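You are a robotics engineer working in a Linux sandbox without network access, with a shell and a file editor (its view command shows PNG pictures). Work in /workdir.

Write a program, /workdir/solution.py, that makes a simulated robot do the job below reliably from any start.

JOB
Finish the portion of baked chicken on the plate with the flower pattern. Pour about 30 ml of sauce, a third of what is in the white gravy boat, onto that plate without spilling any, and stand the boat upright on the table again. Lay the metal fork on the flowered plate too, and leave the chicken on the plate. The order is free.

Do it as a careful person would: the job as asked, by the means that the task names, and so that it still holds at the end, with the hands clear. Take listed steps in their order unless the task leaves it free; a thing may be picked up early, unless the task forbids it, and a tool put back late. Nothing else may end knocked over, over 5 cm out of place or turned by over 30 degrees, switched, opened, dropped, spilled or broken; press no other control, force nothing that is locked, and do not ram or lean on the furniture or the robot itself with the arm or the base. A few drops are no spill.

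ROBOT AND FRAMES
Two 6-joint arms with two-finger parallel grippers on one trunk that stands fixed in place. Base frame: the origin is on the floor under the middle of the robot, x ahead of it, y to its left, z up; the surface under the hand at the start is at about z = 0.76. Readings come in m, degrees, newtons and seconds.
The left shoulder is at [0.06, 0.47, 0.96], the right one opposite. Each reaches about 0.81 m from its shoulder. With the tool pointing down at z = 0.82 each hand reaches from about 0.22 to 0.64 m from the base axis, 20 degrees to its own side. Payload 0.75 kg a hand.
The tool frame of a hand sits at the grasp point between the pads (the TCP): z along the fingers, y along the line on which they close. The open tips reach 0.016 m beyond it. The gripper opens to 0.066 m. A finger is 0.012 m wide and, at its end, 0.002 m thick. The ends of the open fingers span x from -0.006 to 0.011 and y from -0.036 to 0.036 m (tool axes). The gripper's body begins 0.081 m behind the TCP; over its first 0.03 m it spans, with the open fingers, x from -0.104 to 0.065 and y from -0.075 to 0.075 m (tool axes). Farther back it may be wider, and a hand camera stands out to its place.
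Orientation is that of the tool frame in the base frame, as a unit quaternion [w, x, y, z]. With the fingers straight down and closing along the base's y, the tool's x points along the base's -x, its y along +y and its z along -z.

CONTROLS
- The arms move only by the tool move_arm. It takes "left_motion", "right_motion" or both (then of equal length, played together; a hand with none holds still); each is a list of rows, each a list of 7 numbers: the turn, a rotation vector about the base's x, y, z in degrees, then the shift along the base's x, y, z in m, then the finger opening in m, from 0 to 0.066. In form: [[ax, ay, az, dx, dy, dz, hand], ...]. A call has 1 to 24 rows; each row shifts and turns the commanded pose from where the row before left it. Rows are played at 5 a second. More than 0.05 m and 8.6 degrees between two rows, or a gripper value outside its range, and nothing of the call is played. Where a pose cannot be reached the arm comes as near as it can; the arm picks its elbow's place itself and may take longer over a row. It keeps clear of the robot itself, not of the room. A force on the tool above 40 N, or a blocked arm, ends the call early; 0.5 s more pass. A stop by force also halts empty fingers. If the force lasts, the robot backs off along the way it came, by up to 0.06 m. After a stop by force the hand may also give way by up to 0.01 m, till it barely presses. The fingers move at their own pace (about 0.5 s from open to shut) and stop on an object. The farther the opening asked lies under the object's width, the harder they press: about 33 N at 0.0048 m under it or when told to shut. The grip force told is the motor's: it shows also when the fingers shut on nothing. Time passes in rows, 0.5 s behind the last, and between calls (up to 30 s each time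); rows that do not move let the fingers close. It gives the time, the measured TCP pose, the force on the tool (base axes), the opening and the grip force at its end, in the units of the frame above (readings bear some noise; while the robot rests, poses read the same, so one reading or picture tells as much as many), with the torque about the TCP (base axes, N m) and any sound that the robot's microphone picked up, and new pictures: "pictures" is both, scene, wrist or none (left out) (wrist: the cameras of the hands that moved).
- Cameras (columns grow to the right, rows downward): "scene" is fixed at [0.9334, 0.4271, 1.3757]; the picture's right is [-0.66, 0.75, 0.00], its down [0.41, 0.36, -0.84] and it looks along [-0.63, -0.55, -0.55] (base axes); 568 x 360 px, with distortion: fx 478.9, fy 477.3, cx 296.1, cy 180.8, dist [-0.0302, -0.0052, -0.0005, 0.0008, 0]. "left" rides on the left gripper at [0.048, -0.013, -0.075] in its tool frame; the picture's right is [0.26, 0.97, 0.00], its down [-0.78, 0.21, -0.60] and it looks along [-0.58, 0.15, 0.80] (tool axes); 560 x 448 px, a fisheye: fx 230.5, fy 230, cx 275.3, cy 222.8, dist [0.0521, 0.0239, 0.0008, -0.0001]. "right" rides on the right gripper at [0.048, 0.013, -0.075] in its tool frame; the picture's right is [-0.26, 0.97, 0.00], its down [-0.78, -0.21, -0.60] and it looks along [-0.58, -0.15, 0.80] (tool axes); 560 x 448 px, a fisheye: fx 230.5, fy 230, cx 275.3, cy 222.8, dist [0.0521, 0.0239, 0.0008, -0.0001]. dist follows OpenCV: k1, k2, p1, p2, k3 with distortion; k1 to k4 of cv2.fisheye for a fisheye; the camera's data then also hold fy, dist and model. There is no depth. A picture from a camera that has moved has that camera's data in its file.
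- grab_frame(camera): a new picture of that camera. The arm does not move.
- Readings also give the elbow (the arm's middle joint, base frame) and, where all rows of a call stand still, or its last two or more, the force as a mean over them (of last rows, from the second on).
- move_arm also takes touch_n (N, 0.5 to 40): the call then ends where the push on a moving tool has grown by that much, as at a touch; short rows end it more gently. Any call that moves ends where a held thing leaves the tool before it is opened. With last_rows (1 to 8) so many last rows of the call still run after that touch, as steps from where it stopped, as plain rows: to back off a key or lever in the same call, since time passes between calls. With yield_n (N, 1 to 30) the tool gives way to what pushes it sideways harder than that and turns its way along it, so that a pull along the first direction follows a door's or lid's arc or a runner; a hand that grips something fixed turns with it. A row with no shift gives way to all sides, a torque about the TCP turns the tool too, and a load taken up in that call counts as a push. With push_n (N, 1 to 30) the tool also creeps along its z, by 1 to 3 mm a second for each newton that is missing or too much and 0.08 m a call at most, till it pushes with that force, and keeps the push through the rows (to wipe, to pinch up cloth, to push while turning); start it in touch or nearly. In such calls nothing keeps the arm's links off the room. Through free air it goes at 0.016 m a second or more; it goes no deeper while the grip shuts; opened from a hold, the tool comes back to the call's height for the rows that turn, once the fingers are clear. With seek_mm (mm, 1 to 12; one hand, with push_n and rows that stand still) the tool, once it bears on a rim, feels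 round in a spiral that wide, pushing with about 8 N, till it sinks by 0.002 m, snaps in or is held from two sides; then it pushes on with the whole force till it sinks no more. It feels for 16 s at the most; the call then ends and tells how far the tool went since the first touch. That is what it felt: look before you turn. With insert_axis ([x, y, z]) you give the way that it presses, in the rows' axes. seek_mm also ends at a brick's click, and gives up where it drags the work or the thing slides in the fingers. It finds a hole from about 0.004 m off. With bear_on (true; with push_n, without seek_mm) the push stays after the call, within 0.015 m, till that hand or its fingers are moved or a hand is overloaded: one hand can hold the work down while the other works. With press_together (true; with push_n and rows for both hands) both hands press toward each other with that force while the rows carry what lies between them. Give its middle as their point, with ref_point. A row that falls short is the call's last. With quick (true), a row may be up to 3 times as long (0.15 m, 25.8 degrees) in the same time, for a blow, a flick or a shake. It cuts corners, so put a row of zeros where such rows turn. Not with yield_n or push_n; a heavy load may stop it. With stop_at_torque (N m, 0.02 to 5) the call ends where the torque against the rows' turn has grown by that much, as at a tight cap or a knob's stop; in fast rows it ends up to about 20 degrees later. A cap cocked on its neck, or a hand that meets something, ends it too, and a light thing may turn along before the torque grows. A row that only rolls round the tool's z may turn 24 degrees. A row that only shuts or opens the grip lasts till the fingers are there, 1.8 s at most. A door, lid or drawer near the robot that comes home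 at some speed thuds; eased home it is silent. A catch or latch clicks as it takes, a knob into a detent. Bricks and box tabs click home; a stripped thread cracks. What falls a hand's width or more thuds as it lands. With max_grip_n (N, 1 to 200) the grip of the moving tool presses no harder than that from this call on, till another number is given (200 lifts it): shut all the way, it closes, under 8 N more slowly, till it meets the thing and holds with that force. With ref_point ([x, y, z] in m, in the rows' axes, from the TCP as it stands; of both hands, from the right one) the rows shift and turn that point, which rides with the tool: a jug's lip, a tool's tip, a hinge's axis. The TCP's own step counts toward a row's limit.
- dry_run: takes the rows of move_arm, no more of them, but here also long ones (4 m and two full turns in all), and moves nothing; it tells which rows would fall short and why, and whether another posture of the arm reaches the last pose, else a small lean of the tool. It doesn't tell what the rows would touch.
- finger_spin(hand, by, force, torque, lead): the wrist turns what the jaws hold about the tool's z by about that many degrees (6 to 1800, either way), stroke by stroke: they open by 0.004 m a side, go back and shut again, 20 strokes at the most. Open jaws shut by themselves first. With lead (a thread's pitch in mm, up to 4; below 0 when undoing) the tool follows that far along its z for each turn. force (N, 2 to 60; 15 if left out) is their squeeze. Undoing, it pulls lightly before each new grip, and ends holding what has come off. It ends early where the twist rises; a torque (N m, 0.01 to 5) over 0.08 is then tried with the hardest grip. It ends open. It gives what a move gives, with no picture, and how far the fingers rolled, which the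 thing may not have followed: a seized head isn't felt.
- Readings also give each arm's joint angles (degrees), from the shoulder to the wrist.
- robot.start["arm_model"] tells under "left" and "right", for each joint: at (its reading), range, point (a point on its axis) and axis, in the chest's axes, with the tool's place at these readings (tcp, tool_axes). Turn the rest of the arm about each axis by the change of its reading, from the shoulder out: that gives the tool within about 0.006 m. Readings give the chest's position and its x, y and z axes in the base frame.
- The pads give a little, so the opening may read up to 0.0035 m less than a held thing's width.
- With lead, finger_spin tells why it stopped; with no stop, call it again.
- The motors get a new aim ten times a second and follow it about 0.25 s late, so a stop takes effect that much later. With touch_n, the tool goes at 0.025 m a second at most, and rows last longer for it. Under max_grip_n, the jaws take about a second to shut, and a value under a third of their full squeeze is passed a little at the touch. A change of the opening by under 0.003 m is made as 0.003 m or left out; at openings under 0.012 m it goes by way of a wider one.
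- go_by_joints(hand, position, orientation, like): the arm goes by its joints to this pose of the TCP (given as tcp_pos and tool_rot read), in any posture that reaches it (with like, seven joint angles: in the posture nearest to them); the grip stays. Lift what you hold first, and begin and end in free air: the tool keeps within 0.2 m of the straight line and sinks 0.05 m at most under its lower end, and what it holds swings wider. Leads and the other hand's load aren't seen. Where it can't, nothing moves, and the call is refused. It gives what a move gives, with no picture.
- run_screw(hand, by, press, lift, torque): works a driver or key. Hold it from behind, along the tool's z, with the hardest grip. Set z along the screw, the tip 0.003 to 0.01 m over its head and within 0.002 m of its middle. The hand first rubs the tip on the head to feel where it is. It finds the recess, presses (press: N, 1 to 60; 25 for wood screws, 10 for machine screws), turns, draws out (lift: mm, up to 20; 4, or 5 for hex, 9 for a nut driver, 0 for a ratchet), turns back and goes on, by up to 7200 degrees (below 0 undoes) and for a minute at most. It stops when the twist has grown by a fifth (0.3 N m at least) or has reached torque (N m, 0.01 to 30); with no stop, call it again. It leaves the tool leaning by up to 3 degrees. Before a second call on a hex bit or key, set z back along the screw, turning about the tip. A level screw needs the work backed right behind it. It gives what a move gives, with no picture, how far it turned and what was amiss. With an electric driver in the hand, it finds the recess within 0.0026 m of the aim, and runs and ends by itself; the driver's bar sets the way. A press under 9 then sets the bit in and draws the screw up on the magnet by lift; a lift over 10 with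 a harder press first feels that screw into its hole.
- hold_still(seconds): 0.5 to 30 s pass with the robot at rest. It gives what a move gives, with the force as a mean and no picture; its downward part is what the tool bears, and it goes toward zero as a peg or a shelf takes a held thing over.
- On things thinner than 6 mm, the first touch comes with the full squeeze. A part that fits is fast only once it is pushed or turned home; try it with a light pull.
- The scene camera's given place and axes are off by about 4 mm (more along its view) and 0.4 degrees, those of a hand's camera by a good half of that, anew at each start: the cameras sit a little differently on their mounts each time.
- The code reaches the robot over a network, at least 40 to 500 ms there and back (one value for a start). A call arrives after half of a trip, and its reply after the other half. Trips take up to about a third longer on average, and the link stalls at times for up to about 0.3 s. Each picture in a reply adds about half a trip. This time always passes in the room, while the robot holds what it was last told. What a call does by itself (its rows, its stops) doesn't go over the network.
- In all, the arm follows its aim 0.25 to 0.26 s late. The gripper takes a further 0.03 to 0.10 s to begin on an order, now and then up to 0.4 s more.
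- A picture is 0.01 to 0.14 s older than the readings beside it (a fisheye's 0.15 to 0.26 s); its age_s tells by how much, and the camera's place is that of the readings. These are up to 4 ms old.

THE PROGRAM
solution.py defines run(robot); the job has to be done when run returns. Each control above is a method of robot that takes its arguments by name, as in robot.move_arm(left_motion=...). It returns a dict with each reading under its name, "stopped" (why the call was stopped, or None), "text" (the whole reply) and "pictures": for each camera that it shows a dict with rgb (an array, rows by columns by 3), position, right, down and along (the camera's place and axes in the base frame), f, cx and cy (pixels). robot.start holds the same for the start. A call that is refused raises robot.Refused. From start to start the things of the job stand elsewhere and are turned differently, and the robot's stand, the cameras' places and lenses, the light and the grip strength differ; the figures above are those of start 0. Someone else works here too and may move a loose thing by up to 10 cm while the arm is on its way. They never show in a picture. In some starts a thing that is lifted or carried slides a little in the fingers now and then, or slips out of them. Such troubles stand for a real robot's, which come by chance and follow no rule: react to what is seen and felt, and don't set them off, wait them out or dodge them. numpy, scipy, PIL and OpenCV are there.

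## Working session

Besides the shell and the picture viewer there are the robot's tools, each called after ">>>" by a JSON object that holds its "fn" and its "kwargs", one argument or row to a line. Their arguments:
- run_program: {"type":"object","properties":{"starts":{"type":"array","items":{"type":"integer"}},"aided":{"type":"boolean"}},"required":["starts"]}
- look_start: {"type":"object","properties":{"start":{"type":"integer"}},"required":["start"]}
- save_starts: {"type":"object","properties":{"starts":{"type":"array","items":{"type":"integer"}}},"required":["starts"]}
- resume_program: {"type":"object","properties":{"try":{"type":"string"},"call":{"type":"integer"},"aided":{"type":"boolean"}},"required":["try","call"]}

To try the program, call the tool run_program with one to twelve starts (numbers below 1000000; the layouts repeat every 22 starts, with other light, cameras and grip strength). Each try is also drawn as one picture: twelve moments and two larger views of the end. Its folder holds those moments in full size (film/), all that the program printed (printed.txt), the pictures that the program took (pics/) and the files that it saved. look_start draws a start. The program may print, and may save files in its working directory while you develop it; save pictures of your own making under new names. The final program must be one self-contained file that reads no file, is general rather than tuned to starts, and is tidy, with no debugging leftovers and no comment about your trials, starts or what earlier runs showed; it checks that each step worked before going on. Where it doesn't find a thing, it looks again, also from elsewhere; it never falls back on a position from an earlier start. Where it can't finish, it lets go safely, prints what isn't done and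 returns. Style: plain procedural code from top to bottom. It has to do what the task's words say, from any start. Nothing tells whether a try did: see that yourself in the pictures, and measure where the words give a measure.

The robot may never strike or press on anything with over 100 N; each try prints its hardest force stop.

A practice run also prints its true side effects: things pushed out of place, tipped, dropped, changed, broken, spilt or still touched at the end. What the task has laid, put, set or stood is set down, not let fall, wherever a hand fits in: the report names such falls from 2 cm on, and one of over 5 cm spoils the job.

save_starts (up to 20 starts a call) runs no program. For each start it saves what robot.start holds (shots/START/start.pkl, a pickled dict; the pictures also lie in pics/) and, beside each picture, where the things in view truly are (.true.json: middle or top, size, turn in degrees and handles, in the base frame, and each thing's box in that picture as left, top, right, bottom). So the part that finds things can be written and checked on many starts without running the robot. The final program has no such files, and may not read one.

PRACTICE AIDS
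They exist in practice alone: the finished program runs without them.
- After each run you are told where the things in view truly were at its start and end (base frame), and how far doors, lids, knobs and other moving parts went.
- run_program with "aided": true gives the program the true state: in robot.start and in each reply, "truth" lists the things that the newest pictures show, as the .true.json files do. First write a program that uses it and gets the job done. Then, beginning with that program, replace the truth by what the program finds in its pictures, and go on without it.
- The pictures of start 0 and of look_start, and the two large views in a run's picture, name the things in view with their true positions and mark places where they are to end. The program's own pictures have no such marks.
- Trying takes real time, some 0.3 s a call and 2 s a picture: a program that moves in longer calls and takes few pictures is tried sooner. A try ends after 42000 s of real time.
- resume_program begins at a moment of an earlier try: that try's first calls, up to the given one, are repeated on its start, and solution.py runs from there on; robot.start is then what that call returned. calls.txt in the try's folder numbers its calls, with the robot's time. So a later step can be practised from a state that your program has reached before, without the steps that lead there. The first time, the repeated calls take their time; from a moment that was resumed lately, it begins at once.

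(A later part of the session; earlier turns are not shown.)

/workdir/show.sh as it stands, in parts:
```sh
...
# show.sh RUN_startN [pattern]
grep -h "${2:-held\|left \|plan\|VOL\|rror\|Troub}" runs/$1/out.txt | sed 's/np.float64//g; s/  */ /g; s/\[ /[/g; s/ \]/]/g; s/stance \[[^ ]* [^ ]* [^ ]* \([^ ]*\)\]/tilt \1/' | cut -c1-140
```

>>> {"fn": "run_program", "kwargs": {
  "starts": [26,34,30,25,37,42,35,22,27,29,31,38],
  "aided": true
}}

```text
start 26: the program ran to its end; ended at 1466 s after 546 calls; force stops 0; side effects: none; picture: runs/021_start26/film.png
truly, at the start (base frame, m): gravy boat middle [0.313, 0.163, 0.797], turned -89.0 degrees; flowered plate middle [0.54, 0.05, 0.771], turned 90.0 degrees; table top [0.58, 0.2, 0.76], turned 90.0 degrees; dinner fork middle [0.4, -0.12, 0.768], turned -180.0 degrees; pepper mill middle [0.41, -0.195, 0.85], turned 90.0 degrees; salt shaker middle [0.32, -0.2, 0.804], turned 90.0 degrees; lump of baked cheese with spinach middle [0.431, 0.326, 0.769]; baked cheese curd middle [0.46, 0.342, 0.768]; baked cheese curd middle [0.508, 0.348, 0.767]; spinach clump middle [0.438, 0.377, 0.768]; baked chicken thigh middle [0.582, 0.321, 0.776]; baked chicken thigh middle [0.589, 0.023, 0.789]; spinach clump middle [0.526, 0.384, 0.769]; tumbler middle [0.54, -0.22, 0.806], turned 90.0 degrees; foil-lined baking pan middle [0.598, 0.351, 0.788], turned -10.0 degrees; spinach clump middle [0.556, 0.409, 0.772]
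truly, at the end (base frame, m): gravy boat middle [0.351, 0.171, 0.797], turned 105.0 degrees; flowered plate middle [0.54, 0.05, 0.771], turned 90.0 degrees; table top [0.58, 0.2, 0.76], turned 90.0 degrees; dinner fork middle [0.467, -0.004, 0.788], turned -52.0 degrees; pepper mill middle [0.41, -0.195, 0.85], turned 90.0 degrees; dinner plate middle [0.43, -0.4, 0.779], turned 90.0 degrees; dinner plate middle [0.43, -0.4, 0.772], turned 90.0 degrees; spinach clump middle [0.438, 0.377, 0.768]; lump of baked cheese with spinach middle [0.431, 0.326, 0.769]; baked cheese curd middle [0.46, 0.342, 0.768]; lump of baked cheese with spinach middle [0.441, 0.447, 0.767]; salt shaker middle [0.32, -0.2, 0.804], turned 90.0 degrees; baked chicken thigh middle [0.5, 0.445, 0.776]; baked cheese curd middle [0.508, 0.348, 0.767]; spinach clump middle [0.526, 0.384, 0.769]; spinach clump middle [0.556, 0.409, 0.772]
Interrupted: the right arm was stopped: stopped in row 5 (right hand): the held thing left the tool; the commanded pose is now the measured one.
Interrupted: the fork is not to be seen where it was laid.
By the level in the boat, 0 ml of sauce have been poured.
Interrupted: the fork is no longer where it was.
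Interrupted: no arm can bring the fork to the plate.
Interrupted: the fork is not to be seen.
Not done: the fork is not on the plate.

start 34: the program ran to its end; ended at 1346 s after 493 calls; force stops 0; side effects: none; picture: runs/021_start34/film.png
truly, at the start (base frame, m): gravy boat middle [0.344, 0.053, 0.797], turned -91.0 degrees; flowered plate middle [0.54, 0.05, 0.771], turned 90.0 degrees; table top [0.58, 0.2, 0.76], turned 90.0 degrees; dinner fork middle [0.397, -0.123, 0.768], turned 179.0 degrees; pepper mill middle [0.41, -0.195, 0.85], turned 90.0 degrees; salt shaker middle [0.32, -0.2, 0.804], turned 90.0 degrees; lump of baked cheese with spinach middle [0.431, 0.326, 0.769]; baked cheese curd middle [0.46, 0.342, 0.768]; spinach clump middle [0.438, 0.377, 0.768]; tumbler middle [0.54, -0.22, 0.806], turned 90.0 degrees; baked cheese curd middle [0.508, 0.348, 0.767]; baked chicken thigh middle [0.582, 0.321, 0.776]; spinach clump middle [0.526, 0.384, 0.769]; baked chicken thigh middle [0.589, 0.023, 0.789]; lump of baked cheese with spinach middle [0.441, 0.447, 0.767]; baked chicken thigh middle [0.5, 0.445, 0.776]
truly, at the end (base frame, m): gravy boat middle [0.351, 0.144, 0.797], turned 106.0 degrees; flowered plate middle [0.54, 0.05, 0.771], turned 90.0 degrees; table top [0.58, 0.2, 0.76], turned 90.0 degrees; dinner fork middle [0.494, -0.019, 0.788], turned -40.0 degrees; pepper mill middle [0.41, -0.195, 0.85], turned 90.0 degrees; dinner plate middle [0.43, -0.4, 0.779], turned 90.0 degrees; dinner plate middle [0.43, -0.4, 0.772], turned 90.0 degrees; spinach clump middle [0.438, 0.377, 0.768]; lump of baked cheese with spinach middle [0.431, 0.326, 0.769]; baked cheese curd middle [0.46, 0.342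, 0.768]; lump of baked cheese with spinach middle [0.441, 0.447, 0.767]; baked chicken thigh middle [0.5, 0.445, 0.776]; salt shaker middle [0.32, -0.2, 0.804], turned 90.0 degrees; baked cheese curd middle [0.508, 0.348, 0.767]; spinach clump middle [0.526, 0.384, 0.769]; spinach clump middle [0.556, 0.409, 0.772]
Interrupted: the fork is not to be seen where it was laid.
Interrupted: no arm can bring the fork to the plate.
Interrupted: the fork is not to be seen where it was laid.
By the level in the boat, 0 ml of sauce have been poured.

start 30: the program ran to its end; ended at 303 s after 154 calls; force stops 0; side effects: none; picture: runs/021_start30/film.png
truly, at the start (base frame, m): gravy boat middle [0.34, 0.065, 0.797], turned 90.0 degrees; flowered plate middle [0.54, -0.05, 0.771], turned 90.0 degrees; table top [0.58, 0.1, 0.76], turned 90.0 degrees; dinner fork middle [0.487, -0.221, 0.768], turned 179.0 degrees; pepper mill middle [0.41, -0.295, 0.85], turned 90.0 degrees; salt shaker middle [0.32, -0.3, 0.804], turned 90.0 degrees; lump of baked cheese with spinach middle [0.431, 0.226, 0.769]; baked cheese curd middle [0.46, 0.242, 0.768]; spinach clump middle [0.438, 0.277, 0.768]; tumbler middle [0.54, -0.32, 0.806], turned 90.0 degrees; baked cheese curd middle [0.508, 0.248, 0.767]; spinach clump middle [0.526, 0.284, 0.769]; lump of baked cheese with spinach middle [0.441, 0.347, 0.767]; baked chicken thigh middle [0.582, 0.221, 0.776]; baked chicken thigh middle [0.589, -0.077, 0.789]; baked chicken thigh middle [0.5, 0.345, 0.776]
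truly, at the end (base frame, m): gravy boat middle [0.341, 0.061, 0.797], turned 88.0 degrees; flowered plate middle [0.54, -0.05, 0.771], turned 90.0 degrees; table top [0.58, 0.1, 0.76], turned 90.0 degrees; dinner fork middle [0.482, -0.121, 0.788], turned 147.0 degrees; pepper mill middle [0.41, -0.295, 0.85], turned 90.0 degrees; salt shaker middle [0.32, -0.3, 0.804], turned 90.0 degrees; lid middle [0.36, 0.56, 0.821], turned 94.0 degrees; lump of baked cheese with spinach middle [0.441, 0.347, 0.767]; baked chicken thigh middle [0.5, 0.345, 0.776]; dinner plate middle [0.43, -0.5, 0.779], turned 90.0 degrees; spinach clump middle [0.438, 0.277, 0.768]; dinner plate middle [0.43, -0.5, 0.772], turned 90.0 degrees; tumbler middle [0.54, -0.32, 0.806], turned 90.0 degrees; food box middle [0.36, 0.56, 0.791], turned 94.0 degrees; lump of baked cheese with spinach middle [0.431, 0.226, 0.769]; baked cheese curd middle [0.46, 0.242, 0.768]
By the level in the boat, -0 ml of sauce have been poured.

start 25: the program ran to its end; ended at 348 s after 177 calls; force stops 0; side effects: none; picture: runs/021_start25/film.png
truly, at the start (base frame, m): gravy boat middle [0.34, 0.215, 0.797], turned 90.0 degrees; flowered plate middle [0.54, 0.1, 0.771], turned 90.0 degrees; table top [0.58, 0.25, 0.76], turned 90.0 degrees; dinner fork middle [0.389, -0.087, 0.768], turned 180.0 degrees; pepper mill middle [0.41, -0.145, 0.85], turned 90.0 degrees; salt shaker middle [0.32, -0.15, 0.804], turned 90.0 degrees; tumbler middle [0.54, -0.17, 0.806], turned 90.0 degrees; lump of baked cheese with spinach middle [0.431, 0.376, 0.769]; baked cheese curd middle [0.46, 0.392, 0.768]; spinach clump middle [0.438, 0.427, 0.768]; dinner plate middle [0.43, -0.35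, 0.779], turned 90.0 degrees; dinner plate middle [0.43, -0.35, 0.772], turned 90.0 degrees; baked cheese curd middle [0.508, 0.398, 0.767]; baked chicken thigh middle [0.582, 0.371, 0.776]; baked chicken thigh middle [0.589, 0.073, 0.789]; spinach clump middle [0.526, 0.434, 0.769]
truly, at the end (base frame, m): gravy boat middle [0.339, 0.212, 0.797], turned 91.0 degrees; flowered plate middle [0.54, 0.1, 0.771], turned 90.0 degrees; table top [0.58, 0.25, 0.76], turned 90.0 degrees; dinner fork middle [0.481, 0.041, 0.788], turned -48.0 degrees; lump of baked cheese with spinach middle [0.431, 0.376, 0.769]; spinach clump middle [0.438, 0.427, 0.768]; dinner plate middle [0.43, -0.35, 0.779], turned 90.0 degrees; baked cheese curd middle [0.46, 0.392, 0.768]; dinner plate middle [0.43, -0.35, 0.772], turned 90.0 degrees; baked cheese curd middle [0.508, 0.398, 0.767]; lump of baked cheese with spinach middle [0.441, 0.497, 0.767]; pepper mill middle [0.41, -0.145, 0.85], turned 90.0 degrees; baked chicken thigh middle [0.5, 0.495, 0.776]; spinach clump middle [0.526, 0.434, 0.769]; spinach clump middle [0.556, 0.459, 0.772]; baked chicken thigh middle [0.582, 0.371, 0.776]
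By the level in the boat, 0 ml of sauce have been poured.

start 37: the program ran to its end; ended at 290 s after 162 calls; force stops 0; side effects: none; picture: runs/021_start37/film.png
truly, at the start (base frame, m): gravy boat middle [0.34, 0.265, 0.797], turned 90.0 degrees; flowered plate middle [0.54, 0.15, 0.771], turned 90.0 degrees; table top [0.58, 0.3, 0.76], turned 90.0 degrees; dinner fork middle [0.37, -0.026, 0.768], turned -176.0 degrees; pepper mill middle [0.41, -0.095, 0.85], turned 90.0 degrees; salt shaker middle [0.32, -0.1, 0.804], turned 90.0 degrees; tumbler middle [0.54, -0.12, 0.806], turned 90.0 degrees; lump of baked cheese with spinach middle [0.431, 0.426, 0.769]; baked cheese curd middle [0.46, 0.443, 0.768]; dinner plate middle [0.43, -0.3, 0.779], turned 90.0 degrees; dinner plate middle [0.43, -0.3, 0.772], turned 90.0 degrees; spinach clump middle [0.438, 0.478, 0.768]; baked cheese curd middle [0.508, 0.448, 0.767]; baked chicken thigh middle [0.582, 0.421, 0.776]; spinach clump middle [0.526, 0.484, 0.769]; foil-lined baking pan middle [0.598, 0.452, 0.788], turned -10.0 degrees
truly, at the end (base frame, m): gravy boat middle [0.341, 0.262, 0.797], turned 90.0 degrees; flowered plate middle [0.54, 0.15, 0.771], turned 90.0 degrees; table top [0.58, 0.3, 0.76], turned 90.0 degrees; dinner fork middle [0.483, 0.092, 0.788], turned 140.0 degrees; lump of baked cheese with spinach middle [0.431, 0.426, 0.769]; dinner plate middle [0.43, -0.3, 0.779], turned 90.0 degrees; baked cheese curd middle [0.46, 0.443, 0.768]; dinner plate middle [0.43, -0.3, 0.772], turned 90.0 degrees; spinach clump middle [0.438, 0.478, 0.768]; baked cheese curd middle [0.508, 0.448, 0.767]; spinach clump middle [0.526, 0.484, 0.769]; lump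 of baked cheese with spinach middle [0.441, 0.547, 0.767]; baked chicken thigh middle [0.582, 0.421, 0.776]; baked chicken thigh middle [0.5, 0.545, 0.776]; spinach clump middle [0.555, 0.509, 0.772]; pepper mill middle [0.41, -0.095, 0.85], turned 90.0 degrees
By the level in the boat, -0 ml of sauce have been poured.

start 42: the program ran to its end; ended at 896 s after 348 calls; force stops 0; side effects: none; picture: runs/021_start42/film.png
truly, at the start (base frame, m): gravy boat middle [0.34, 0.115, 0.797], turned 90.0 degrees; flowered plate middle [0.54, 0.0, 0.771], turned 90.0 degrees; table top [0.58, 0.15, 0.76], turned 90.0 degrees; dinner fork middle [0.426, -0.181, 0.768], turned -4.0 degrees; pepper mill middle [0.41, -0.245, 0.85], turned 90.0 degrees; salt shaker middle [0.32, -0.25, 0.804], turned 90.0 degrees; tumbler middle [0.54, -0.27, 0.806], turned 90.0 degrees; baked chicken thigh middle [0.589, -0.026, 0.789]; lump of baked cheese with spinach middle [0.431, 0.276, 0.769]; baked cheese curd middle [0.46, 0.293, 0.768]; tumbler middle [0.655, -0.26, 0.806], turned 90.0 degrees; dinner plate middle [0.43, -0.45, 0.779], turned 90.0 degrees; dinner plate middle [0.43, -0.45, 0.772], turned 90.0 degrees; spinach clump middle [0.438, 0.328, 0.768]; baked cheese curd middle [0.508, 0.298, 0.767]
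truly, at the end (base frame, m): gravy boat middle [0.341, 0.112, 0.797], turned 90.0 degrees; flowered plate middle [0.543, -0.004, 0.771], turned 86.0 degrees; table top [0.58, 0.15, 0.76], turned 90.0 degrees; dinner fork middle [0.467, -0.042, 0.787], turned -57.0 degrees; pepper mill middle [0.41, -0.245, 0.85], turned 90.0 degrees; dinner plate middle [0.43, -0.45, 0.779], turned 90.0 degrees; lump of baked cheese with spinach middle [0.441, 0.397, 0.767]; salt shaker middle [0.32, -0.25, 0.804], turned 90.0 degrees; spinach clump middle [0.438, 0.328, 0.768]; dinner plate middle [0.43, -0.45, 0.772], turned 90.0 degrees; baked chicken thigh middle [0.5, 0.395, 0.776]; lump of baked cheese with spinach middle [0.431, 0.276, 0.769]; baked cheese curd middle [0.46, 0.293, 0.768]; baked cheese curd middle [0.508, 0.298, 0.767]; spinach clump middle [0.526, 0.334, 0.769]; lid middle [0.36, 0.61, 0.821], turned 94.0 degrees
Interrupted: the fork is not to be seen where it was laid.
Interrupted: the fork is not to be seen where it was laid.
By the level in the boat, -0 ml of sauce have been poured.

start 35: the program ran to its end; ended at 407 s after 192 calls; force stops 0; side effects: none; picture: runs/021_start35/film.png
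truly, at the start (base frame, m): gravy boat middle [0.39, 0.165, 0.797], turned 90.0 degrees; flowered plate middle [0.59, 0.05, 0.771], turned 90.0 degrees; table top [0.63, 0.2, 0.76], turned 90.0 degrees; dinner fork middle [0.373, -0.044, 0.768], turned 124.0 degrees; pepper mill middle [0.46, -0.195, 0.85], turned 90.0 degrees; salt shaker middle [0.37, -0.2, 0.804], turned 90.0 degrees; tumbler middle [0.59, -0.22, 0.806], turned 90.0 degrees; lump of baked cheese with spinach middle [0.481, 0.326, 0.769]; baked cheese curd middle [0.51, 0.342, 0.768]; spinach clump middle [0.488, 0.377, 0.768]; dinner plate middle [0.48, -0.4, 0.779], turned 90.0 degrees; baked chicken thigh middle [0.639, 0.023, 0.789]; dinner plate middle [0.48, -0.4, 0.772], turned 90.0 degrees; baked cheese curd middle [0.558, 0.348, 0.767]
truly, at the end (base frame, m): gravy boat middle [0.39, 0.161, 0.797], turned 90.0 degrees; flowered plate middle [0.59, 0.05, 0.771], turned 90.0 degrees; table top [0.63, 0.2, 0.76], turned 90.0 degrees; dinner fork middle [0.537, -0.013, 0.788], turned 139.0 degrees; pepper mill middle [0.46, -0.195, 0.85], turned 90.0 degrees; dinner plate middle [0.48, -0.4, 0.779], turned 90.0 degrees; dinner plate middle [0.48, -0.4, 0.772], turned 90.0 degrees; lump of baked cheese with spinach middle [0.481, 0.326, 0.769]; spinach clump middle [0.488, 0.377, 0.768]; salt shaker middle [0.37, -0.2, 0.804], turned 90.0 degrees; lump of baked cheese with spinach middle [0.491, 0.447, 0.767]; baked cheese curd middle [0.51, 0.342, 0.768]; baked chicken thigh middle [0.55, 0.445, 0.776]; baked cheese curd middle [0.558, 0.348, 0.767]; spinach clump middle [0.576, 0.384, 0.769]; lid middle [0.41, 0.66, 0.821], turned 94.0 degrees
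Interrupted: the fork is no longer where it was.
By the level in the boat, 0 ml of sauce have been poured.

start 22: the program ran to its end; ended at 412 s after 197 calls; force stops 0; side effects: none; picture: runs/021_start22/film.png
truly, at the start (base frame, m): gravy boat middle [0.34, 0.115, 0.797], turned 90.0 degrees; flowered plate middle [0.54, 0.0, 0.771], turned 90.0 degrees; table top [0.58, 0.15, 0.76], turned 90.0 degrees; dinner fork middle [0.328, -0.112, 0.768], turned -123.0 degrees; pepper mill middle [0.41, -0.245, 0.85], turned 90.0 degrees; salt shaker middle [0.32, -0.25, 0.804], turned 90.0 degrees; lump of baked cheese with spinach middle [0.431, 0.276, 0.769]; baked cheese curd middle [0.46, 0.293, 0.768]; spinach clump middle [0.438, 0.328, 0.768]; tumbler middle [0.54, -0.27, 0.806], turned 90.0 degrees; baked chicken thigh middle [0.589, -0.026, 0.789]; baked cheese curd middle [0.508, 0.298, 0.767]; baked chicken thigh middle [0.582, 0.271, 0.776]; spinach clump middle [0.526, 0.334, 0.769]; lump of baked cheese with spinach middle [0.441, 0.397, 0.767]; foil-lined baking pan middle [0.598, 0.302, 0.788], turned -10.0 degrees
truly, at the end (base frame, m): gravy boat middle [0.342, 0.11, 0.797], turned 90.0 degrees; flowered plate middle [0.539, 0.0, 0.771], turned 90.0 degrees; table top [0.58, 0.15, 0.76], turned 90.0 degrees; dinner fork middle [0.488, -0.029, 0.781], turned -63.0 degrees; pepper mill middle [0.41, -0.245, 0.85], turned 90.0 degrees; salt shaker middle [0.32, -0.25, 0.804], turned 90.0 degrees; lump of baked cheese with spinach middle [0.441, 0.397, 0.767]; spinach clump middle [0.438, 0.328, 0.768]; dinner plate middle [0.43, -0.45, 0.779], turned 90.0 degrees; baked chicken thigh middle [0.5, 0.395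, 0.776]; lump of baked cheese with spinach middle [0.431, 0.276, 0.769]; dinner plate middle [0.43, -0.45, 0.772], turned 90.0 degrees; baked cheese curd middle [0.46, 0.293, 0.768]; baked cheese curd middle [0.508, 0.298, 0.767]; spinach clump middle [0.526, 0.334, 0.769]; lid middle [0.36, 0.61, 0.821], turned 94.0 degrees
Interrupted: the fingers did not close on the fork's handle.
Interrupted: the fork is not to be seen where it was laid.
By the level in the boat, 0 ml of sauce have been poured.

start 27: the program ran to its end; ended at 3205 s after 937 calls; force stops 0; side effects: none; picture: runs/021_start27/film.png
truly, at the start (base frame, m): gravy boat middle [0.39, 0.165, 0.797], turned 90.0 degrees; flowered plate middle [0.59, 0.05, 0.771], turned 90.0 degrees; table top [0.63, 0.2, 0.76], turned 90.0 degrees; dinner fork middle [0.408, -0.121, 0.767], turned -2.0 degrees; salt shaker middle [0.37, -0.2, 0.804], turned 90.0 degrees; pepper mill middle [0.46, -0.195, 0.85], turned 90.0 degrees; tumbler middle [0.59, -0.22, 0.806], turned 90.0 degrees; dinner plate middle [0.48, -0.4, 0.779], turned 90.0 degrees; dinner plate middle [0.48, -0.4, 0.772], turned 90.0 degrees; baked chicken thigh middle [0.639, 0.024, 0.789]; lump of baked cheese with spinach middle [0.481, 0.326, 0.769]; baked cheese curd middle [0.51, 0.343, 0.768]; spinach clump middle [0.488, 0.378, 0.768]; tumbler middle [0.705, -0.21, 0.806], turned 90.0 degrees; baked cheese curd middle [0.558, 0.348, 0.767]
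truly, at the end (base frame, m): gravy boat middle [0.39, 0.16, 0.797], turned 91.0 degrees; flowered plate middle [0.59, 0.05, 0.771], turned 90.0 degrees; table top [0.63, 0.2, 0.76], turned 90.0 degrees; dinner fork middle [0.52, -0.025, 0.788], turned -39.0 degrees; pepper mill middle [0.46, -0.195, 0.85], turned 90.0 degrees; dinner plate middle [0.48, -0.4, 0.779], turned 90.0 degrees; dinner plate middle [0.48, -0.4, 0.772], turned 90.0 degrees; salt shaker middle [0.37, -0.2, 0.804], turned 90.0 degrees; spinach clump middle [0.488, 0.378, 0.768]; lump of baked cheese with spinach middle [0.481, 0.326, 0.769]; lump of baked cheese with spinach middle [0.491, 0.447, 0.767]; baked cheese curd middle [0.51, 0.343, 0.768]; baked chicken thigh middle [0.55, 0.445, 0.776]; baked cheese curd middle [0.558, 0.348, 0.767]; spinach clump middle [0.576, 0.384, 0.769]; lid middle [0.41, 0.66, 0.821], turned 94.0 degrees
Interrupted: the fork has slipped out of the fingers.
Interrupted: no arm can bring the fork to the plate.
Interrupted: no arm can bring the fork to the plate.
Interrupted: no arm can bring the fork to the plate.
Interrupted: no arm can bring the fork to the plate.
Interrupted: no arm can bring the fork to the plate.
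Interrupted: no arm can bring the fork to the plate.
Interrupted: no arm can bring the fork to the plate.
Interrupted: no arm can bring the fork to the plate.
Interrupted: no arm can bring the fork to the plate.
By the level in the boat, 0 ml of sauce have been poured.
Interrupted: no arm can bring the fork to the plate.
Interrupted: no arm can bring the fork to the plate.
Interrupted: no arm can bring the fork to the plate.
Not done: the fork is not on the plate.

start 29: the program ran to its end; ended at 338 s after 157 calls; force stops 0; side effects: none; picture: runs/021_start29/film.png
truly, at the start (base frame, m): gravy boat middle [0.34, 0.115, 0.797], turned 90.0 degrees; flowered plate middle [0.54, 0.0, 0.771], turned 90.0 degrees; table top [0.58, 0.15, 0.76], turned 90.0 degrees; dinner fork middle [0.307, -0.098, 0.768], turned -108.0 degrees; pepper mill middle [0.41, -0.245, 0.85], turned 90.0 degrees; salt shaker middle [0.32, -0.25, 0.804], turned 90.0 degrees; lump of baked cheese with spinach middle [0.431, 0.276, 0.769]; tumbler middle [0.54, -0.27, 0.806], turned 90.0 degrees; baked cheese curd middle [0.46, 0.292, 0.768]; spinach clump middle [0.438, 0.327, 0.768]; baked chicken thigh middle [0.589, -0.027, 0.789]; baked cheese curd middle [0.508, 0.298, 0.767]; lump of baked cheese with spinach middle [0.441, 0.397, 0.767]; spinach clump middle [0.526, 0.334, 0.769]; baked chicken thigh middle [0.582, 0.271, 0.776]; dinner plate middle [0.43, -0.45, 0.779], turned 90.0 degrees
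truly, at the end (base frame, m): gravy boat middle [0.34, 0.117, 0.797], turned 92.0 degrees; flowered plate middle [0.54, 0.0, 0.771], turned 90.0 degrees; table top [0.58, 0.15, 0.76], turned 90.0 degrees; dinner fork middle [0.489, -0.069, 0.787], turned 135.0 degrees; pepper mill middle [0.41, -0.245, 0.85], turned 90.0 degrees; salt shaker middle [0.32, -0.25, 0.804], turned 90.0 degrees; lump of baked cheese with spinach middle [0.441, 0.397, 0.767]; spinach clump middle [0.438, 0.327, 0.768]; dinner plate middle [0.43, -0.45, 0.779], turned 90.0 degrees; dinner plate middle [0.43, -0.45, 0.772], turned 90.0 degrees; baked chicken thigh middle [0.5, 0.395, 0.776]; lump of baked cheese with spinach middle [0.431, 0.276, 0.769]; baked cheese curd middle [0.46, 0.292, 0.768]; lid middle [0.36, 0.61, 0.821], turned 94.0 degrees; spinach clump middle [0.526, 0.334, 0.769]; baked cheese curd middle [0.508, 0.298, 0.767]
By the level in the boat, -1 ml of sauce have been poured.

start 31: the program ran to its end; ended at 259 s after 158 calls; force stops 0; side effects: none; picture: runs/021_start31/film.png
truly, at the start (base frame, m): gravy boat middle [0.39, 0.165, 0.797], turned 90.0 degrees; flowered plate middle [0.59, 0.05, 0.771], turned 90.0 degrees; table top [0.63, 0.2, 0.76], turned 90.0 degrees; dinner fork middle [0.424, -0.119, 0.768], turned -175.0 degrees; pepper mill middle [0.46, -0.195, 0.85], turned 90.0 degrees; salt shaker middle [0.37, -0.2, 0.804], turned 90.0 degrees; tumbler middle [0.59, -0.22, 0.806], turned 90.0 degrees; lump of baked cheese with spinach middle [0.481, 0.326, 0.769]; baked chicken thigh middle [0.639, 0.023, 0.789]; dinner plate middle [0.48, -0.4, 0.779], turned 90.0 degrees; dinner plate middle [0.48, -0.4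, 0.772], turned 90.0 degrees; baked cheese curd middle [0.51, 0.342, 0.768]; spinach clump middle [0.488, 0.377, 0.768]; tumbler middle [0.705, -0.21, 0.806], turned 90.0 degrees; baked cheese curd middle [0.558, 0.348, 0.767]
truly, at the end (base frame, m): gravy boat middle [0.391, 0.158, 0.797], turned 92.0 degrees; flowered plate middle [0.59, 0.05, 0.771], turned 90.0 degrees; table top [0.63, 0.2, 0.76], turned 90.0 degrees; dinner fork middle [0.522, 0.003, 0.788], turned -62.0 degrees; pepper mill middle [0.46, -0.195, 0.85], turned 90.0 degrees; dinner plate middle [0.48, -0.4, 0.779], turned 90.0 degrees; spinach clump middle [0.488, 0.377, 0.768]; dinner plate middle [0.48, -0.4, 0.772], turned 90.0 degrees; lump of baked cheese with spinach middle [0.481, 0.326, 0.769]; salt shaker middle [0.37, -0.2, 0.804], turned 90.0 degrees; lump of baked cheese with spinach middle [0.491, 0.447, 0.767]; baked cheese curd middle [0.51, 0.342, 0.768]; baked chicken thigh middle [0.55, 0.445, 0.776]; baked cheese curd middle [0.558, 0.348, 0.767]; spinach clump middle [0.576, 0.384, 0.769]; lid middle [0.41, 0.66, 0.821], turned 94.0 degrees
By the level in the boat, -1 ml of sauce have been poured.

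start 38: the program ran to its end; ended at 436 s after 179 calls; force stops 0; side effects: none; picture: runs/021_start38/film.png
truly, at the start (base frame, m): gravy boat middle [0.34, 0.215, 0.797], turned 90.0 degrees; flowered plate middle [0.54, 0.1, 0.771], turned 90.0 degrees; table top [0.58, 0.25, 0.76], turned 90.0 degrees; dinner fork middle [0.441, -0.066, 0.768], turned 178.0 degrees; pepper mill middle [0.41, -0.145, 0.85], turned 90.0 degrees; salt shaker middle [0.32, -0.15, 0.804], turned 90.0 degrees; lump of baked cheese with spinach middle [0.431, 0.376, 0.769]; baked cheese curd middle [0.46, 0.393, 0.768]; spinach clump middle [0.438, 0.428, 0.768]; baked cheese curd middle [0.508, 0.398, 0.767]; spinach clump middle [0.526, 0.434, 0.769]; baked chicken thigh middle [0.582, 0.371, 0.776]; lump of baked cheese with spinach middle [0.441, 0.497, 0.767]; baked chicken thigh middle [0.5, 0.495, 0.776]; foil-lined baking pan middle [0.598, 0.402, 0.788], turned -10.0 degrees; spinach clump middle [0.555, 0.459, 0.772]
truly, at the end (base frame, m): gravy boat middle [0.341, 0.211, 0.797], turned 90.0 degrees; flowered plate middle [0.54, 0.1, 0.771], turned 90.0 degrees; table top [0.58, 0.25, 0.76], turned 90.0 degrees; dinner fork middle [0.486, 0.037, 0.788], turned 142.0 degrees; lump of baked cheese with spinach middle [0.431, 0.376, 0.769]; spinach clump middle [0.438, 0.428, 0.768]; dinner plate middle [0.43, -0.35, 0.779], turned 90.0 degrees; baked cheese curd middle [0.46, 0.393, 0.768]; dinner plate middle [0.43, -0.35, 0.772], turned 90.0 degrees; baked cheese curd middle [0.508, 0.398, 0.767]; lump of baked cheese with spinach middle [0.441, 0.497, 0.767]; pepper mill middle [0.41, -0.145, 0.85], turned 90.0 degrees; baked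 chicken thigh middle [0.5, 0.495, 0.776]; spinach clump middle [0.526, 0.434, 0.769]; spinach clump middle [0.555, 0.459, 0.772]; baked chicken thigh middle [0.582, 0.371, 0.776]
By the level in the boat, 0 ml of sauce have been poured.
```

```bash
cd /workdir
for d in runs/021_*; do echo $(stat -c %y $d/log.pkl | cut -c9-19) $d $(tail -1 $d/calls.txt | cut -c1-20); done | sort; for s in 26 34 42 22 27 30 25 37 35 29 31 38; do echo "== $s"; grep -h "on plate\|fork plan\|  gap\|Interr\|laid" runs/021_start$s/out.txt | sed 's/np.float64//g; s/array//g; s/  */ /g' | cut -c1-110 | head -18; done; grep -c NONE r0.txt; wc -l r0.txt
```

```text
01 01:53:21 runs/021_start31 158 258.7 s move_arm
01 01:53:21 runs/021_start37 162 290.3 s move_arm
01 01:55:19 runs/021_start25 177 347.9 s move_arm
01 01:55:49 runs/021_start30 154 302.8 s move_arm
01 01:57:49 runs/021_start35 192 406.7 s move_arm
01 01:58:48 runs/021_start38 179 435.6 s move_arm
01 01:58:52 runs/021_start29 157 337.9 s move_arm
01 02:00:00 runs/021_start22 197 412.4 s move_arm
01 02:10:31 runs/021_start42 348 896.0 s move_arm
01 02:22:28 runs/021_start34 493 1345.6 s move_ar
01 02:23:59 runs/021_start26 546 1465.5 s move_ar
01 03:00:59 runs/021_start27 937 3204.5 s move_ar
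== 26
 gap 0.0133
 fork plan right 11.0 (([-0.015, 0.003, 0.006]), ([-24., 22.]), ([-0.061, -0.051]), (0.038))
 gap 0.0071
 laid [0. 0. 0.] 0.0 [ 0.3937 -0.1251 0.7787]
Interrupted: the right arm was stopped: stopped in row 5 (right hand): the held thing left the tool; the comma
 fork plan right 10.6 (([-0.015, 0.004, 0.006]), ([-12., 29.]), ([-0.061, -0.051]), (0.038))
 gap 0.0065
 laid [-1.1 1.7 1. ] 0.0031 [ 0.4738 -0.0022 0.7835]
 on plate 0.24 [-0.021 0.009] [-0.085 -0.039] -51
Interrupted: the fork is not to be seen where it was laid.
 fork plan right inf None
 on plate 0.32 [ 0.014 -0.021] [-0.069 -0.064] -55
 fork plan right inf None
 fork plan left 13.4 (([-0.03 , -0.001, 0.003]), ([12., -8.]), ([-0.058, -0.049]), (0.038))
Interrupted: the fork is no longer where it was.
 fork plan right inf None
Interrupted: no arm can bring the fork to the plate.
Interrupted: the fork is not to be seen.
== 34
 gap 0.0133
 fork plan right 12.3 (([0.005, 0.005, 0.005]), ([-12., 29.]), ([-0.064, -0.054]), (0.038))
 gap 0.0048
 laid [-1.3 0.4 0.1] 0.0016 [ 0.4766 -0.0061 0.7839]
 on plate 0.5 [-0.013 -0.003] [-0.078 -0.056] -44
Interrupted: the fork is not to be seen where it was laid.
 fork plan right inf None
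Interrupted: no arm can bring the fork to the plate.
 fork plan left 16.1 (([ 0.005, -0.004, 0.006]), ([ 24., -22.]), ([-0.054, -0.064]), (0.038))
 fork plan right inf None
 gap 0.0061
 laid [-0.4 0.5 -1.7] 0.006 [ 0.4825 -0.0116 0.7839]
 on plate 0.21 [ 0.01 -0.008] [-0.044 -0.071] -42
Interrupted: the fork is not to be seen where it was laid.
 on plate 0.21 [-0.009 0.005] [-0.052 -0.07 ] -46
== 42
 fork plan right 13.0 (([-0.015, -0.003, 0.007]), ([ 24., -27.]), ([-0.057, -0.067]), (0.038))
 gap 0.0062
 laid [-0.2 0.3 -0.1] 0.003 [ 0.4745 -0.0651 0.7843]
 on plate 0.24 [-0.023 0.002] [-0.078 -0.065] -37
Interrupted: the fork is not to be seen where it was laid.
 fork plan right 12.2 (([-0.015, 0.002, 0.002]), ([0., 8.]), ([-0.064, -0.054]), (0.038))
 gap 0.0081
 laid [-1. -0.4 2.2] 0.0027 [ 0.4665 -0.0514 0.7839]
 on plate 0.12 [ 0.005 -0.025] [-0.061 -0.075] -51
Interrupted: the fork is not to be seen where it was laid.
 fork plan right 10.8 (([-0.015, 0.002, 0.002]), ([0., 8.]), ([-0.073, -0.042]), (0.038))
 gap 0.0051
 laid [-1.5 0.1 1.9] 0.0051 [ 0.4612 -0.043 0.7839]
 on plate 0.55 [-0.011 0.011] [-0.081 -0.03 ] -57
 on plate 0.46 [ 0.003 -0.007] [-0.079 -0.038] -55
== 22
 fork plan right 5.0 (([-0.015, 0. , 0.002]), ([-0., 0.]), ([-0.069, -0.04 ]), (0.038))
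 gap 0.001
 laid [ 0.7 -1.5 -0.4] 0.001 [ 0.3295 -0.1109 0.76 ]
Interrupted: the fingers did not close on the fork's handle.
 fork plan right 5.2 (([-0.015, 0. , 0.002]), ([-0., 0.]), ([-0.069, -0.04 ]), (0.038))
 gap 0.0058
 laid [1.4 0.4 3. ] 0.0031 [ 0.4709 -0.0375 0.7835]
 on plate 0.25 [0.005 0.019] [-0.063 -0.021] -66
Interrupted: the fork is not to be seen where it was laid.
 on plate 0.42 [-0.005 0.006] [-0.058 -0.019] -64
== 27
 fork plan right 8.1 (([-0.015, -0.001, 0.003]), ([12., -8.]), ([-0.057, -0.067]), (0.038))
 gap 0.0066
 laid [-2.8 0.5 -4.8] 0.0009 [ 0.531 -0.0137 0.7985]
Interrupted: the fork has slipped out of the fingers.
 fork plan right inf None
Interrupted: no arm can bring the fork to the plate.
 fork plan right inf None
Interrupted: no arm can bring the fork to the plate.
 fork plan right inf None
Interrupted: no arm can bring the fork to the plate.
 fork plan right inf None
Interrupted: no arm can bring the fork to the plate.
 fork plan right inf None
Interrupted: no arm can bring the fork to the plate.
 fork plan right inf None
Interrupted: no arm can bring the fork to the plate.
 fork plan right inf None
Interrupted: no arm can bring the fork to the plate.
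== 30
 fork plan right 6.6 (([0.005, 0. , 0.003]), ([-0., 0.]), ([-0.057, -0.067]), (0.038))
 gap 0.0041
 laid [-2.1 -1.1 -3.2] 0.0037 [ 0.4843 -0.1173 0.7843]
 on plate 0.57 [-0.007 -0.001] [-0.064 -0.069] 146
 on plate 0.47 [ 0.018 -0.013] [-0.045 -0.082] 147
== 25
 fork plan right 13.0 (([0.005, 0.004, 0.006]), ([-24., 22.]), ([-0.064, -0.054]), (0.038))
 gap 0.0059
 laid [ 0.5 -0.9 -2.6] 0.0059 [0.4784 0.0347 0.7839]
 on plate 0.46 [ 0.005 -0.006] [-0.059 -0.06 ] -49
 on plate 0.3 [0. 0.] [-0.059 -0.06 ] -50
== 37
 fork plan right 21.9 (([0.005, 0.003, 0.005]), ([-24., 15.]), ([-0.075, -0.027]), (0.038))
 fork plan left 8.6 (([0.005, 0.003, 0.005]), ([-24., 15.]), ([-0.054, -0.064]), (0.038))
 gap 0.0062
 laid [0.5 1.1 1.3] 0.0062 [0.4892 0.0967 0.7839]
 on plate 0.4 [0.002 0.002] [-0.052 -0.062] 143
 on plate 0.39 [-0.003 0.001] [-0.054 -0.062] 142
== 35
 fork plan right 8.0 (([-0.015, 0. , 0.002]), ([0., 0.]), ([-0.064, -0.054]), (0.038))
Interrupted: the fork is no longer where it was.
 fork plan right 39.3 (([0.005, 0. , 0.004]), ([36., 0.]), ([-0.069, -0.04 ]), (0.038))
 fork plan left 17.4 (([-0.015, 0.003, 0.007]), ([-36., 19.]), ([-0.054, -0.064]), (0.038))
 gap 0.0073
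 laid [ 1.3 -2.2 1.3] 0.007 [ 0.5415 -0.0153 0.7839]
 on plate 0.55 [ 0.002 -0.002] [-0.052 -0.066] 138
 on plate 0.41 [-0.001 -0.001] [-0.053 -0.067] 137
== 29
 fork plan right 6.6 (([ 0.005, -0.002, 0.003]), ([-12., -8.]), ([-0.054, -0.064]), (0.038))
 gap 0.0054
 laid [ 0.8 -0.6 -0.8] 0.0053 [ 0.4858 -0.0658 0.7839]
 on plate 0.44 [ 0.009 -0.013] [-0.045 -0.078] 136
 on plate 0.44 [ 0.002 -0.002] [-0.043 -0.079] 135
== 31
 fork plan right 10.1 (([-0.015, 0.003, 0.006]), ([-24., 22.]), ([-0.069, -0.04 ]), (0.038))
 gap 0.0068
 laid [-0.3 -0.2 1.3] 0.0068 [0.5176 0.003 0.7835]
 on plate 0.59 [-0.001 -0.006] [-0.07 -0.046] -62
 on plate 0.43 [ 0.004 -0.004] [-0.066 -0.05 ] -63
== 38
 fork plan right 20.8 (([-0.015, 0.003, 0.007]), ([-36., 19.]), ([-0.069, -0.04 ]), (0.038))
 fork plan left 13.2 (([0.005, 0.004, 0.006]), ([-24., 22.]), ([-0.054, -0.064]), (0.038))
 gap 0.0055
 laid [0.6 1.3 1.2] 0.0055 [0.4863 0.0347 0.7839]
 on plate 0.38 [ 0.005 -0.002] [-0.049 -0.066] 145
 on plate 0.29 [ 0.02 -0.011] [-0.03 -0.077] 145
0
41 r0.txt
```

```bash
cd /workdir; ls; wc -l src/*.py; cat mk.sh; cat exp13.py; cat src/80_job.py
```

```text
a.txt
b.txt
ba.pkl
ba.py
ba2.pkl
cam.py
chick.pkl
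dev.py
edges.pkl
exp1.py
exp10.py
exp11.py
exp12.py
exp13.py
exp14.py
exp2.py
exp3.py
exp4.py
exp5.py
exp6.py
exp7.py
exp8.py
exp9.py
fk.py
fork.pkl
held.pkl
inner.pkl
kin.py
lib0.py
mk.sh
mont.py
old60.py
over.pkl
pics
r0.txt
rec.py
runs
shape.pkl
shape.py
shots
show.sh
shview.py
solution.py
src
src_bak1
src_bak2
start0
sub.py
t1.py
t10.py
t11.py
t12.py
t13.py
t14.py
t15.py
t16.py
t17.py
t18.py
t19.py
t2.py
t20.py
t21.py
t22.py
t23.py
t24.py
t25.py
t26.py
t27.py
t28.py
t29.py
t3.py
t30.py
t31.py
t32.py
t33.py
t34.py
t35.py
t36.py
t37.py
t38.py
t39.py
t4.py
t40.py
t41.py
t42.py
t43.py
t44.py
t45.py
t46.py
t47.py
t48.py
t49.py
t5.py
t50.py
t51.py
t52.py
t53.py
t54.py
t55.py
t56.py
t57.py
t58.py
t59.py
t6.py
t60.py
t61.py
t7.py
t8.py
t9.py
tab.py
v
   81 src/10_head.py
  280 src/20_arm.py
   82 src/30_cam.py
   74 src/32_fit.py
   65 src/40_plate.py
   79 src/42_cal.py
   92 src/45_survey.py
  112 src/50_boat.py
   34 src/52_sauce.py
  288 src/60_pour.py
  286 src/70_fork.py
   76 src/75_turn.py
  146 src/80_job.py
 1695 total
#!/bin/bash
# mk.sh expN.py : experiment build whose prints go to out.txt only
(cat src/*.py "$@" rec.py) > solution.py; python3 -c "import solution"
def _tagged(f):
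    def g(arms, job):
        arms[0].robot.tag = f.__name__
        print('   ==', f.__name__, arms[0].reply['t'], arms[1].reply['t'])
        return f(arms, job)
    return g
calibrate_arms, pour_sauce, lay_fork, clear_hands = map(_tagged, (calibrate_arms, pour_sauce, lay_fork, clear_hands))
# ---------------------------------------------------------------- the job

PORTION = 30.0  # millilitres, a third of the sauce
SHORTFALL = 6.0  # millilitres by which the portion may fall short


def note_load(dish, job):
    """Give the plate, as it was just seen, what is known to lie on it."""
    dish.chicken = job.chicken or dish.chicken
    dish.fork = dish.fork if job.fork is None else KDTree(place(job.fork, FORK_SPINE)[:, :2])
    return dish


def ready_boat(arms, job):
    """Look over the table and turn the boat if it has to be. Returns what was seen and how best to pour."""
    while True:
        views, dish, posts = survey(arms)
        boat = standing(seek(arms, views, search_boat, "gravy boat"))
        posts += find_pan(views[:2], dish, boat)
        stance, cost, arm = min(((*plan_pour(arm, boat, note_load(dish, job), posts), arm) for arm in arms),
                                key=lambda plan: plan[1])
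        print("   pourer", arm.hand, round(cost, 1), len(posts))  # DEV
        if cost < (30 if job.turns else 17):
            return SimpleNamespace(views=views, dish=dish, posts=posts, boat=boat, pourer=arm, stance=stance)
        if job.turns == 3:
            raise Trouble("no arm can bring the boat to the plate")
        job.turns += 1
        turn_boat(arms, views, boat, dish, posts)


def fork_on_plate(view, dish, expected):
    """The fork's pose, measured from the plate's middle, if a view shows it on the plate about where expected."""
    fork, score = fit_fork(view, dish, resting(dish, expected))
    print("   on plate", round(score, 2), (fork - expected)[:2, 3].round(3), (fork[:2, 3] - dish.middle[:2]).round(3), round(bearing(fork[:, 0]) / DEG))  # DEV
    return shifted(fork, -dish.middle) if score > 0.33 and lies_on_plate(dish, fork) else None


def lay_fork(arms, job):
    """Bring the fork onto the plate with the arm that does it best, and see that it lies there."""
    job.fork = None
    table = ready_boat(arms, job)
    guess, plans = find_fork(arms, table.views, table.dish), []
    for arm in by_nearness(arms, guess[:3, 3]):
        if view_pose(arm, guess[:3, 3], 0.3) is None or view_pose(arm, table.dish.middle, 0.33) is None:
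            continue
        dish_view, dish = look_at_dish(arm, table.dish)
        fork_view, fork, score = look_at_fork(arm, note_load(dish, job), guess[:3, 3], 0.03)
        if score > 0.2:
            if lies_on_plate(dish, fork):
                job.fork = shifted(fork, -dish.middle)
                return
            posts = find_mill(table.views + [fork_view, dish_view]) + boat_posts(table.boat)
            plan, cost = plan_fork(arm, fork, dish, posts, table.stance)
            print("   fork plan", arm.hand, round(cost, 1), plan and (place(plan[0], FINGERTIPS).round(3), (np.arcsin(plan[0][:2, 2]) / DEG).round(), (plan[1][-1][:2, 3] - dish.middle[:2]).round(3), round(summit(plan[1]), 3)))  # DEV
            plans += [(cost, arm, fork, dish, *plan)] if plan else []
            if cost < 14:
                break
    if not plans:
        raise Trouble("no arm can bring the fork to the plate")
    _, arm, fork, dish, grip, way = min(plans, key=lambda plan: plan[0])
    park(arm.other)
    move_fork(arm, fork, dish, grip, way)
    job.fork = fork_on_plate(*look_at_dish(arm, dish), way[-1])
    if job.fork is None:
        raise Trouble("the fork is not to be seen where it was laid")


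def pour_sauce(arms, job):
    """Pour what is still missing of the portion, and measure what is left in the boat."""
    table = ready_boat(arms, job)
    arm = table.pourer
    dish = note_load(look_at_dish(arm, table.dish)[1], job)
    job.chicken, job.dish, job.pourer = dish.chicken, dish, arm
    boat = look_at_boat(arm, table.boat)[1]
    stance, cost = plan_pour(arm, boat, dish, table.posts)
    if stance is None:
        raise Trouble(f"the {arm.hand} arm cannot bring the boat to the plate")
    print("   plan", np.r_[(stance[:2] - dish.middle[:2]) * 1000, stance[2:] / DEG].round(), round(cost, 1))  # DEV
    travel(arm, raised(boat @ shifted(POUR_GRIP, WAY_IN[0])), BOAT_GAP)
    gauged, boat = gauge_boat(arm, boat)
    if job.target is None:
        if abs(gauged - 3 * PORTION) > PORTION:
            raise Trouble("the level of the sauce is not to be seen")
        job.gauge_error = np.clip(gauged - 3 * PORTION, -2, 2)
        job.target = gauged - job.gauge_error - PORTION
    if gauged - job.gauge_error > job.target + SHORTFALL:
        boat = pour_once(arm, job, boat, dish, stance, gauged - job.gauge_error)
        gauged, boat = gauge_boat(arm, boat)
    poured = job.target + PORTION - (gauged - job.gauge_error)
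    print(f"By the level in the boat, {poured:.0f} ml of sauce have been poured.")
    print("   VOL", round(job.target + PORTION + job.gauge_error, 1), round(poured, 1))  # DEV
    if poured < PORTION - SHORTFALL:
        raise Trouble("too little sauce has been poured")


def keep_fork(arms, job):
    """See that the fork still lies on the plate after the pouring, and lay it there if it does not."""
    if job.fork is not None and job.pourer is not None:
        view = look_at(job.pourer, job.dish.middle)
        job.fork = fork_on_plate(view, job.dish, shifted(job.fork, job.dish.middle))
    if job.fork is None:
        lay_fork(arms, job)


def clear_hands(arms, job):
    for arm in arms:
        park(arm)


def let_go(arm):
    """Open fingers that are still shut, after lowering the boat to the table if they hold it."""
    if arm.load is not None and holds_something(arm):
        height = place(arm.goal @ arm.load, BOAT_OUTSIDE)[:, 2].min() - TABLE
        play(arm, line_postures(arm, arm.goal, shifted(arm.goal, -UP * height), arm.joints, speed=0.02) or [])
        ease_grip(arm)
    if arm.gap < 0.015:
        play(arm, [], gap=BOAT_GAP, rest=2)
    arm.load = None


def attempt(step, arms, job, tries):
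    """Do a step, starting it afresh when something gets in its way. Tells whether it was done."""
    for _ in range(tries):
        try:
            step(arms, job)
            return True
        except (Trouble, arms[0].robot.Refused) as trouble:
            print(f"Interrupted: {trouble}.")
            for arm in arms:
                let_go(arm)
    return False


def run(robot):
    arms = make_arms(robot)
    job = SimpleNamespace(chicken=None, fork=None, dish=None, pourer=None, target=None,
                          gauge_error=0.0, grip_height=0.0, turns=0)
    ready = attempt(calibrate_arms, arms, job, 3)
    if ready:
        attempt(lay_fork, arms, job, 10)
    if not (ready and attempt(pour_sauce, arms, job, 6)):
        print("Not done: the sauce is not on the plate as asked.")
    if not (ready and attempt(keep_fork, arms, job, 3)):
        print("Not done: the fork is not on the plate.")
    if not attempt(clear_hands, arms, job, 3):
        print("Not done: the hands are not clear.")
```

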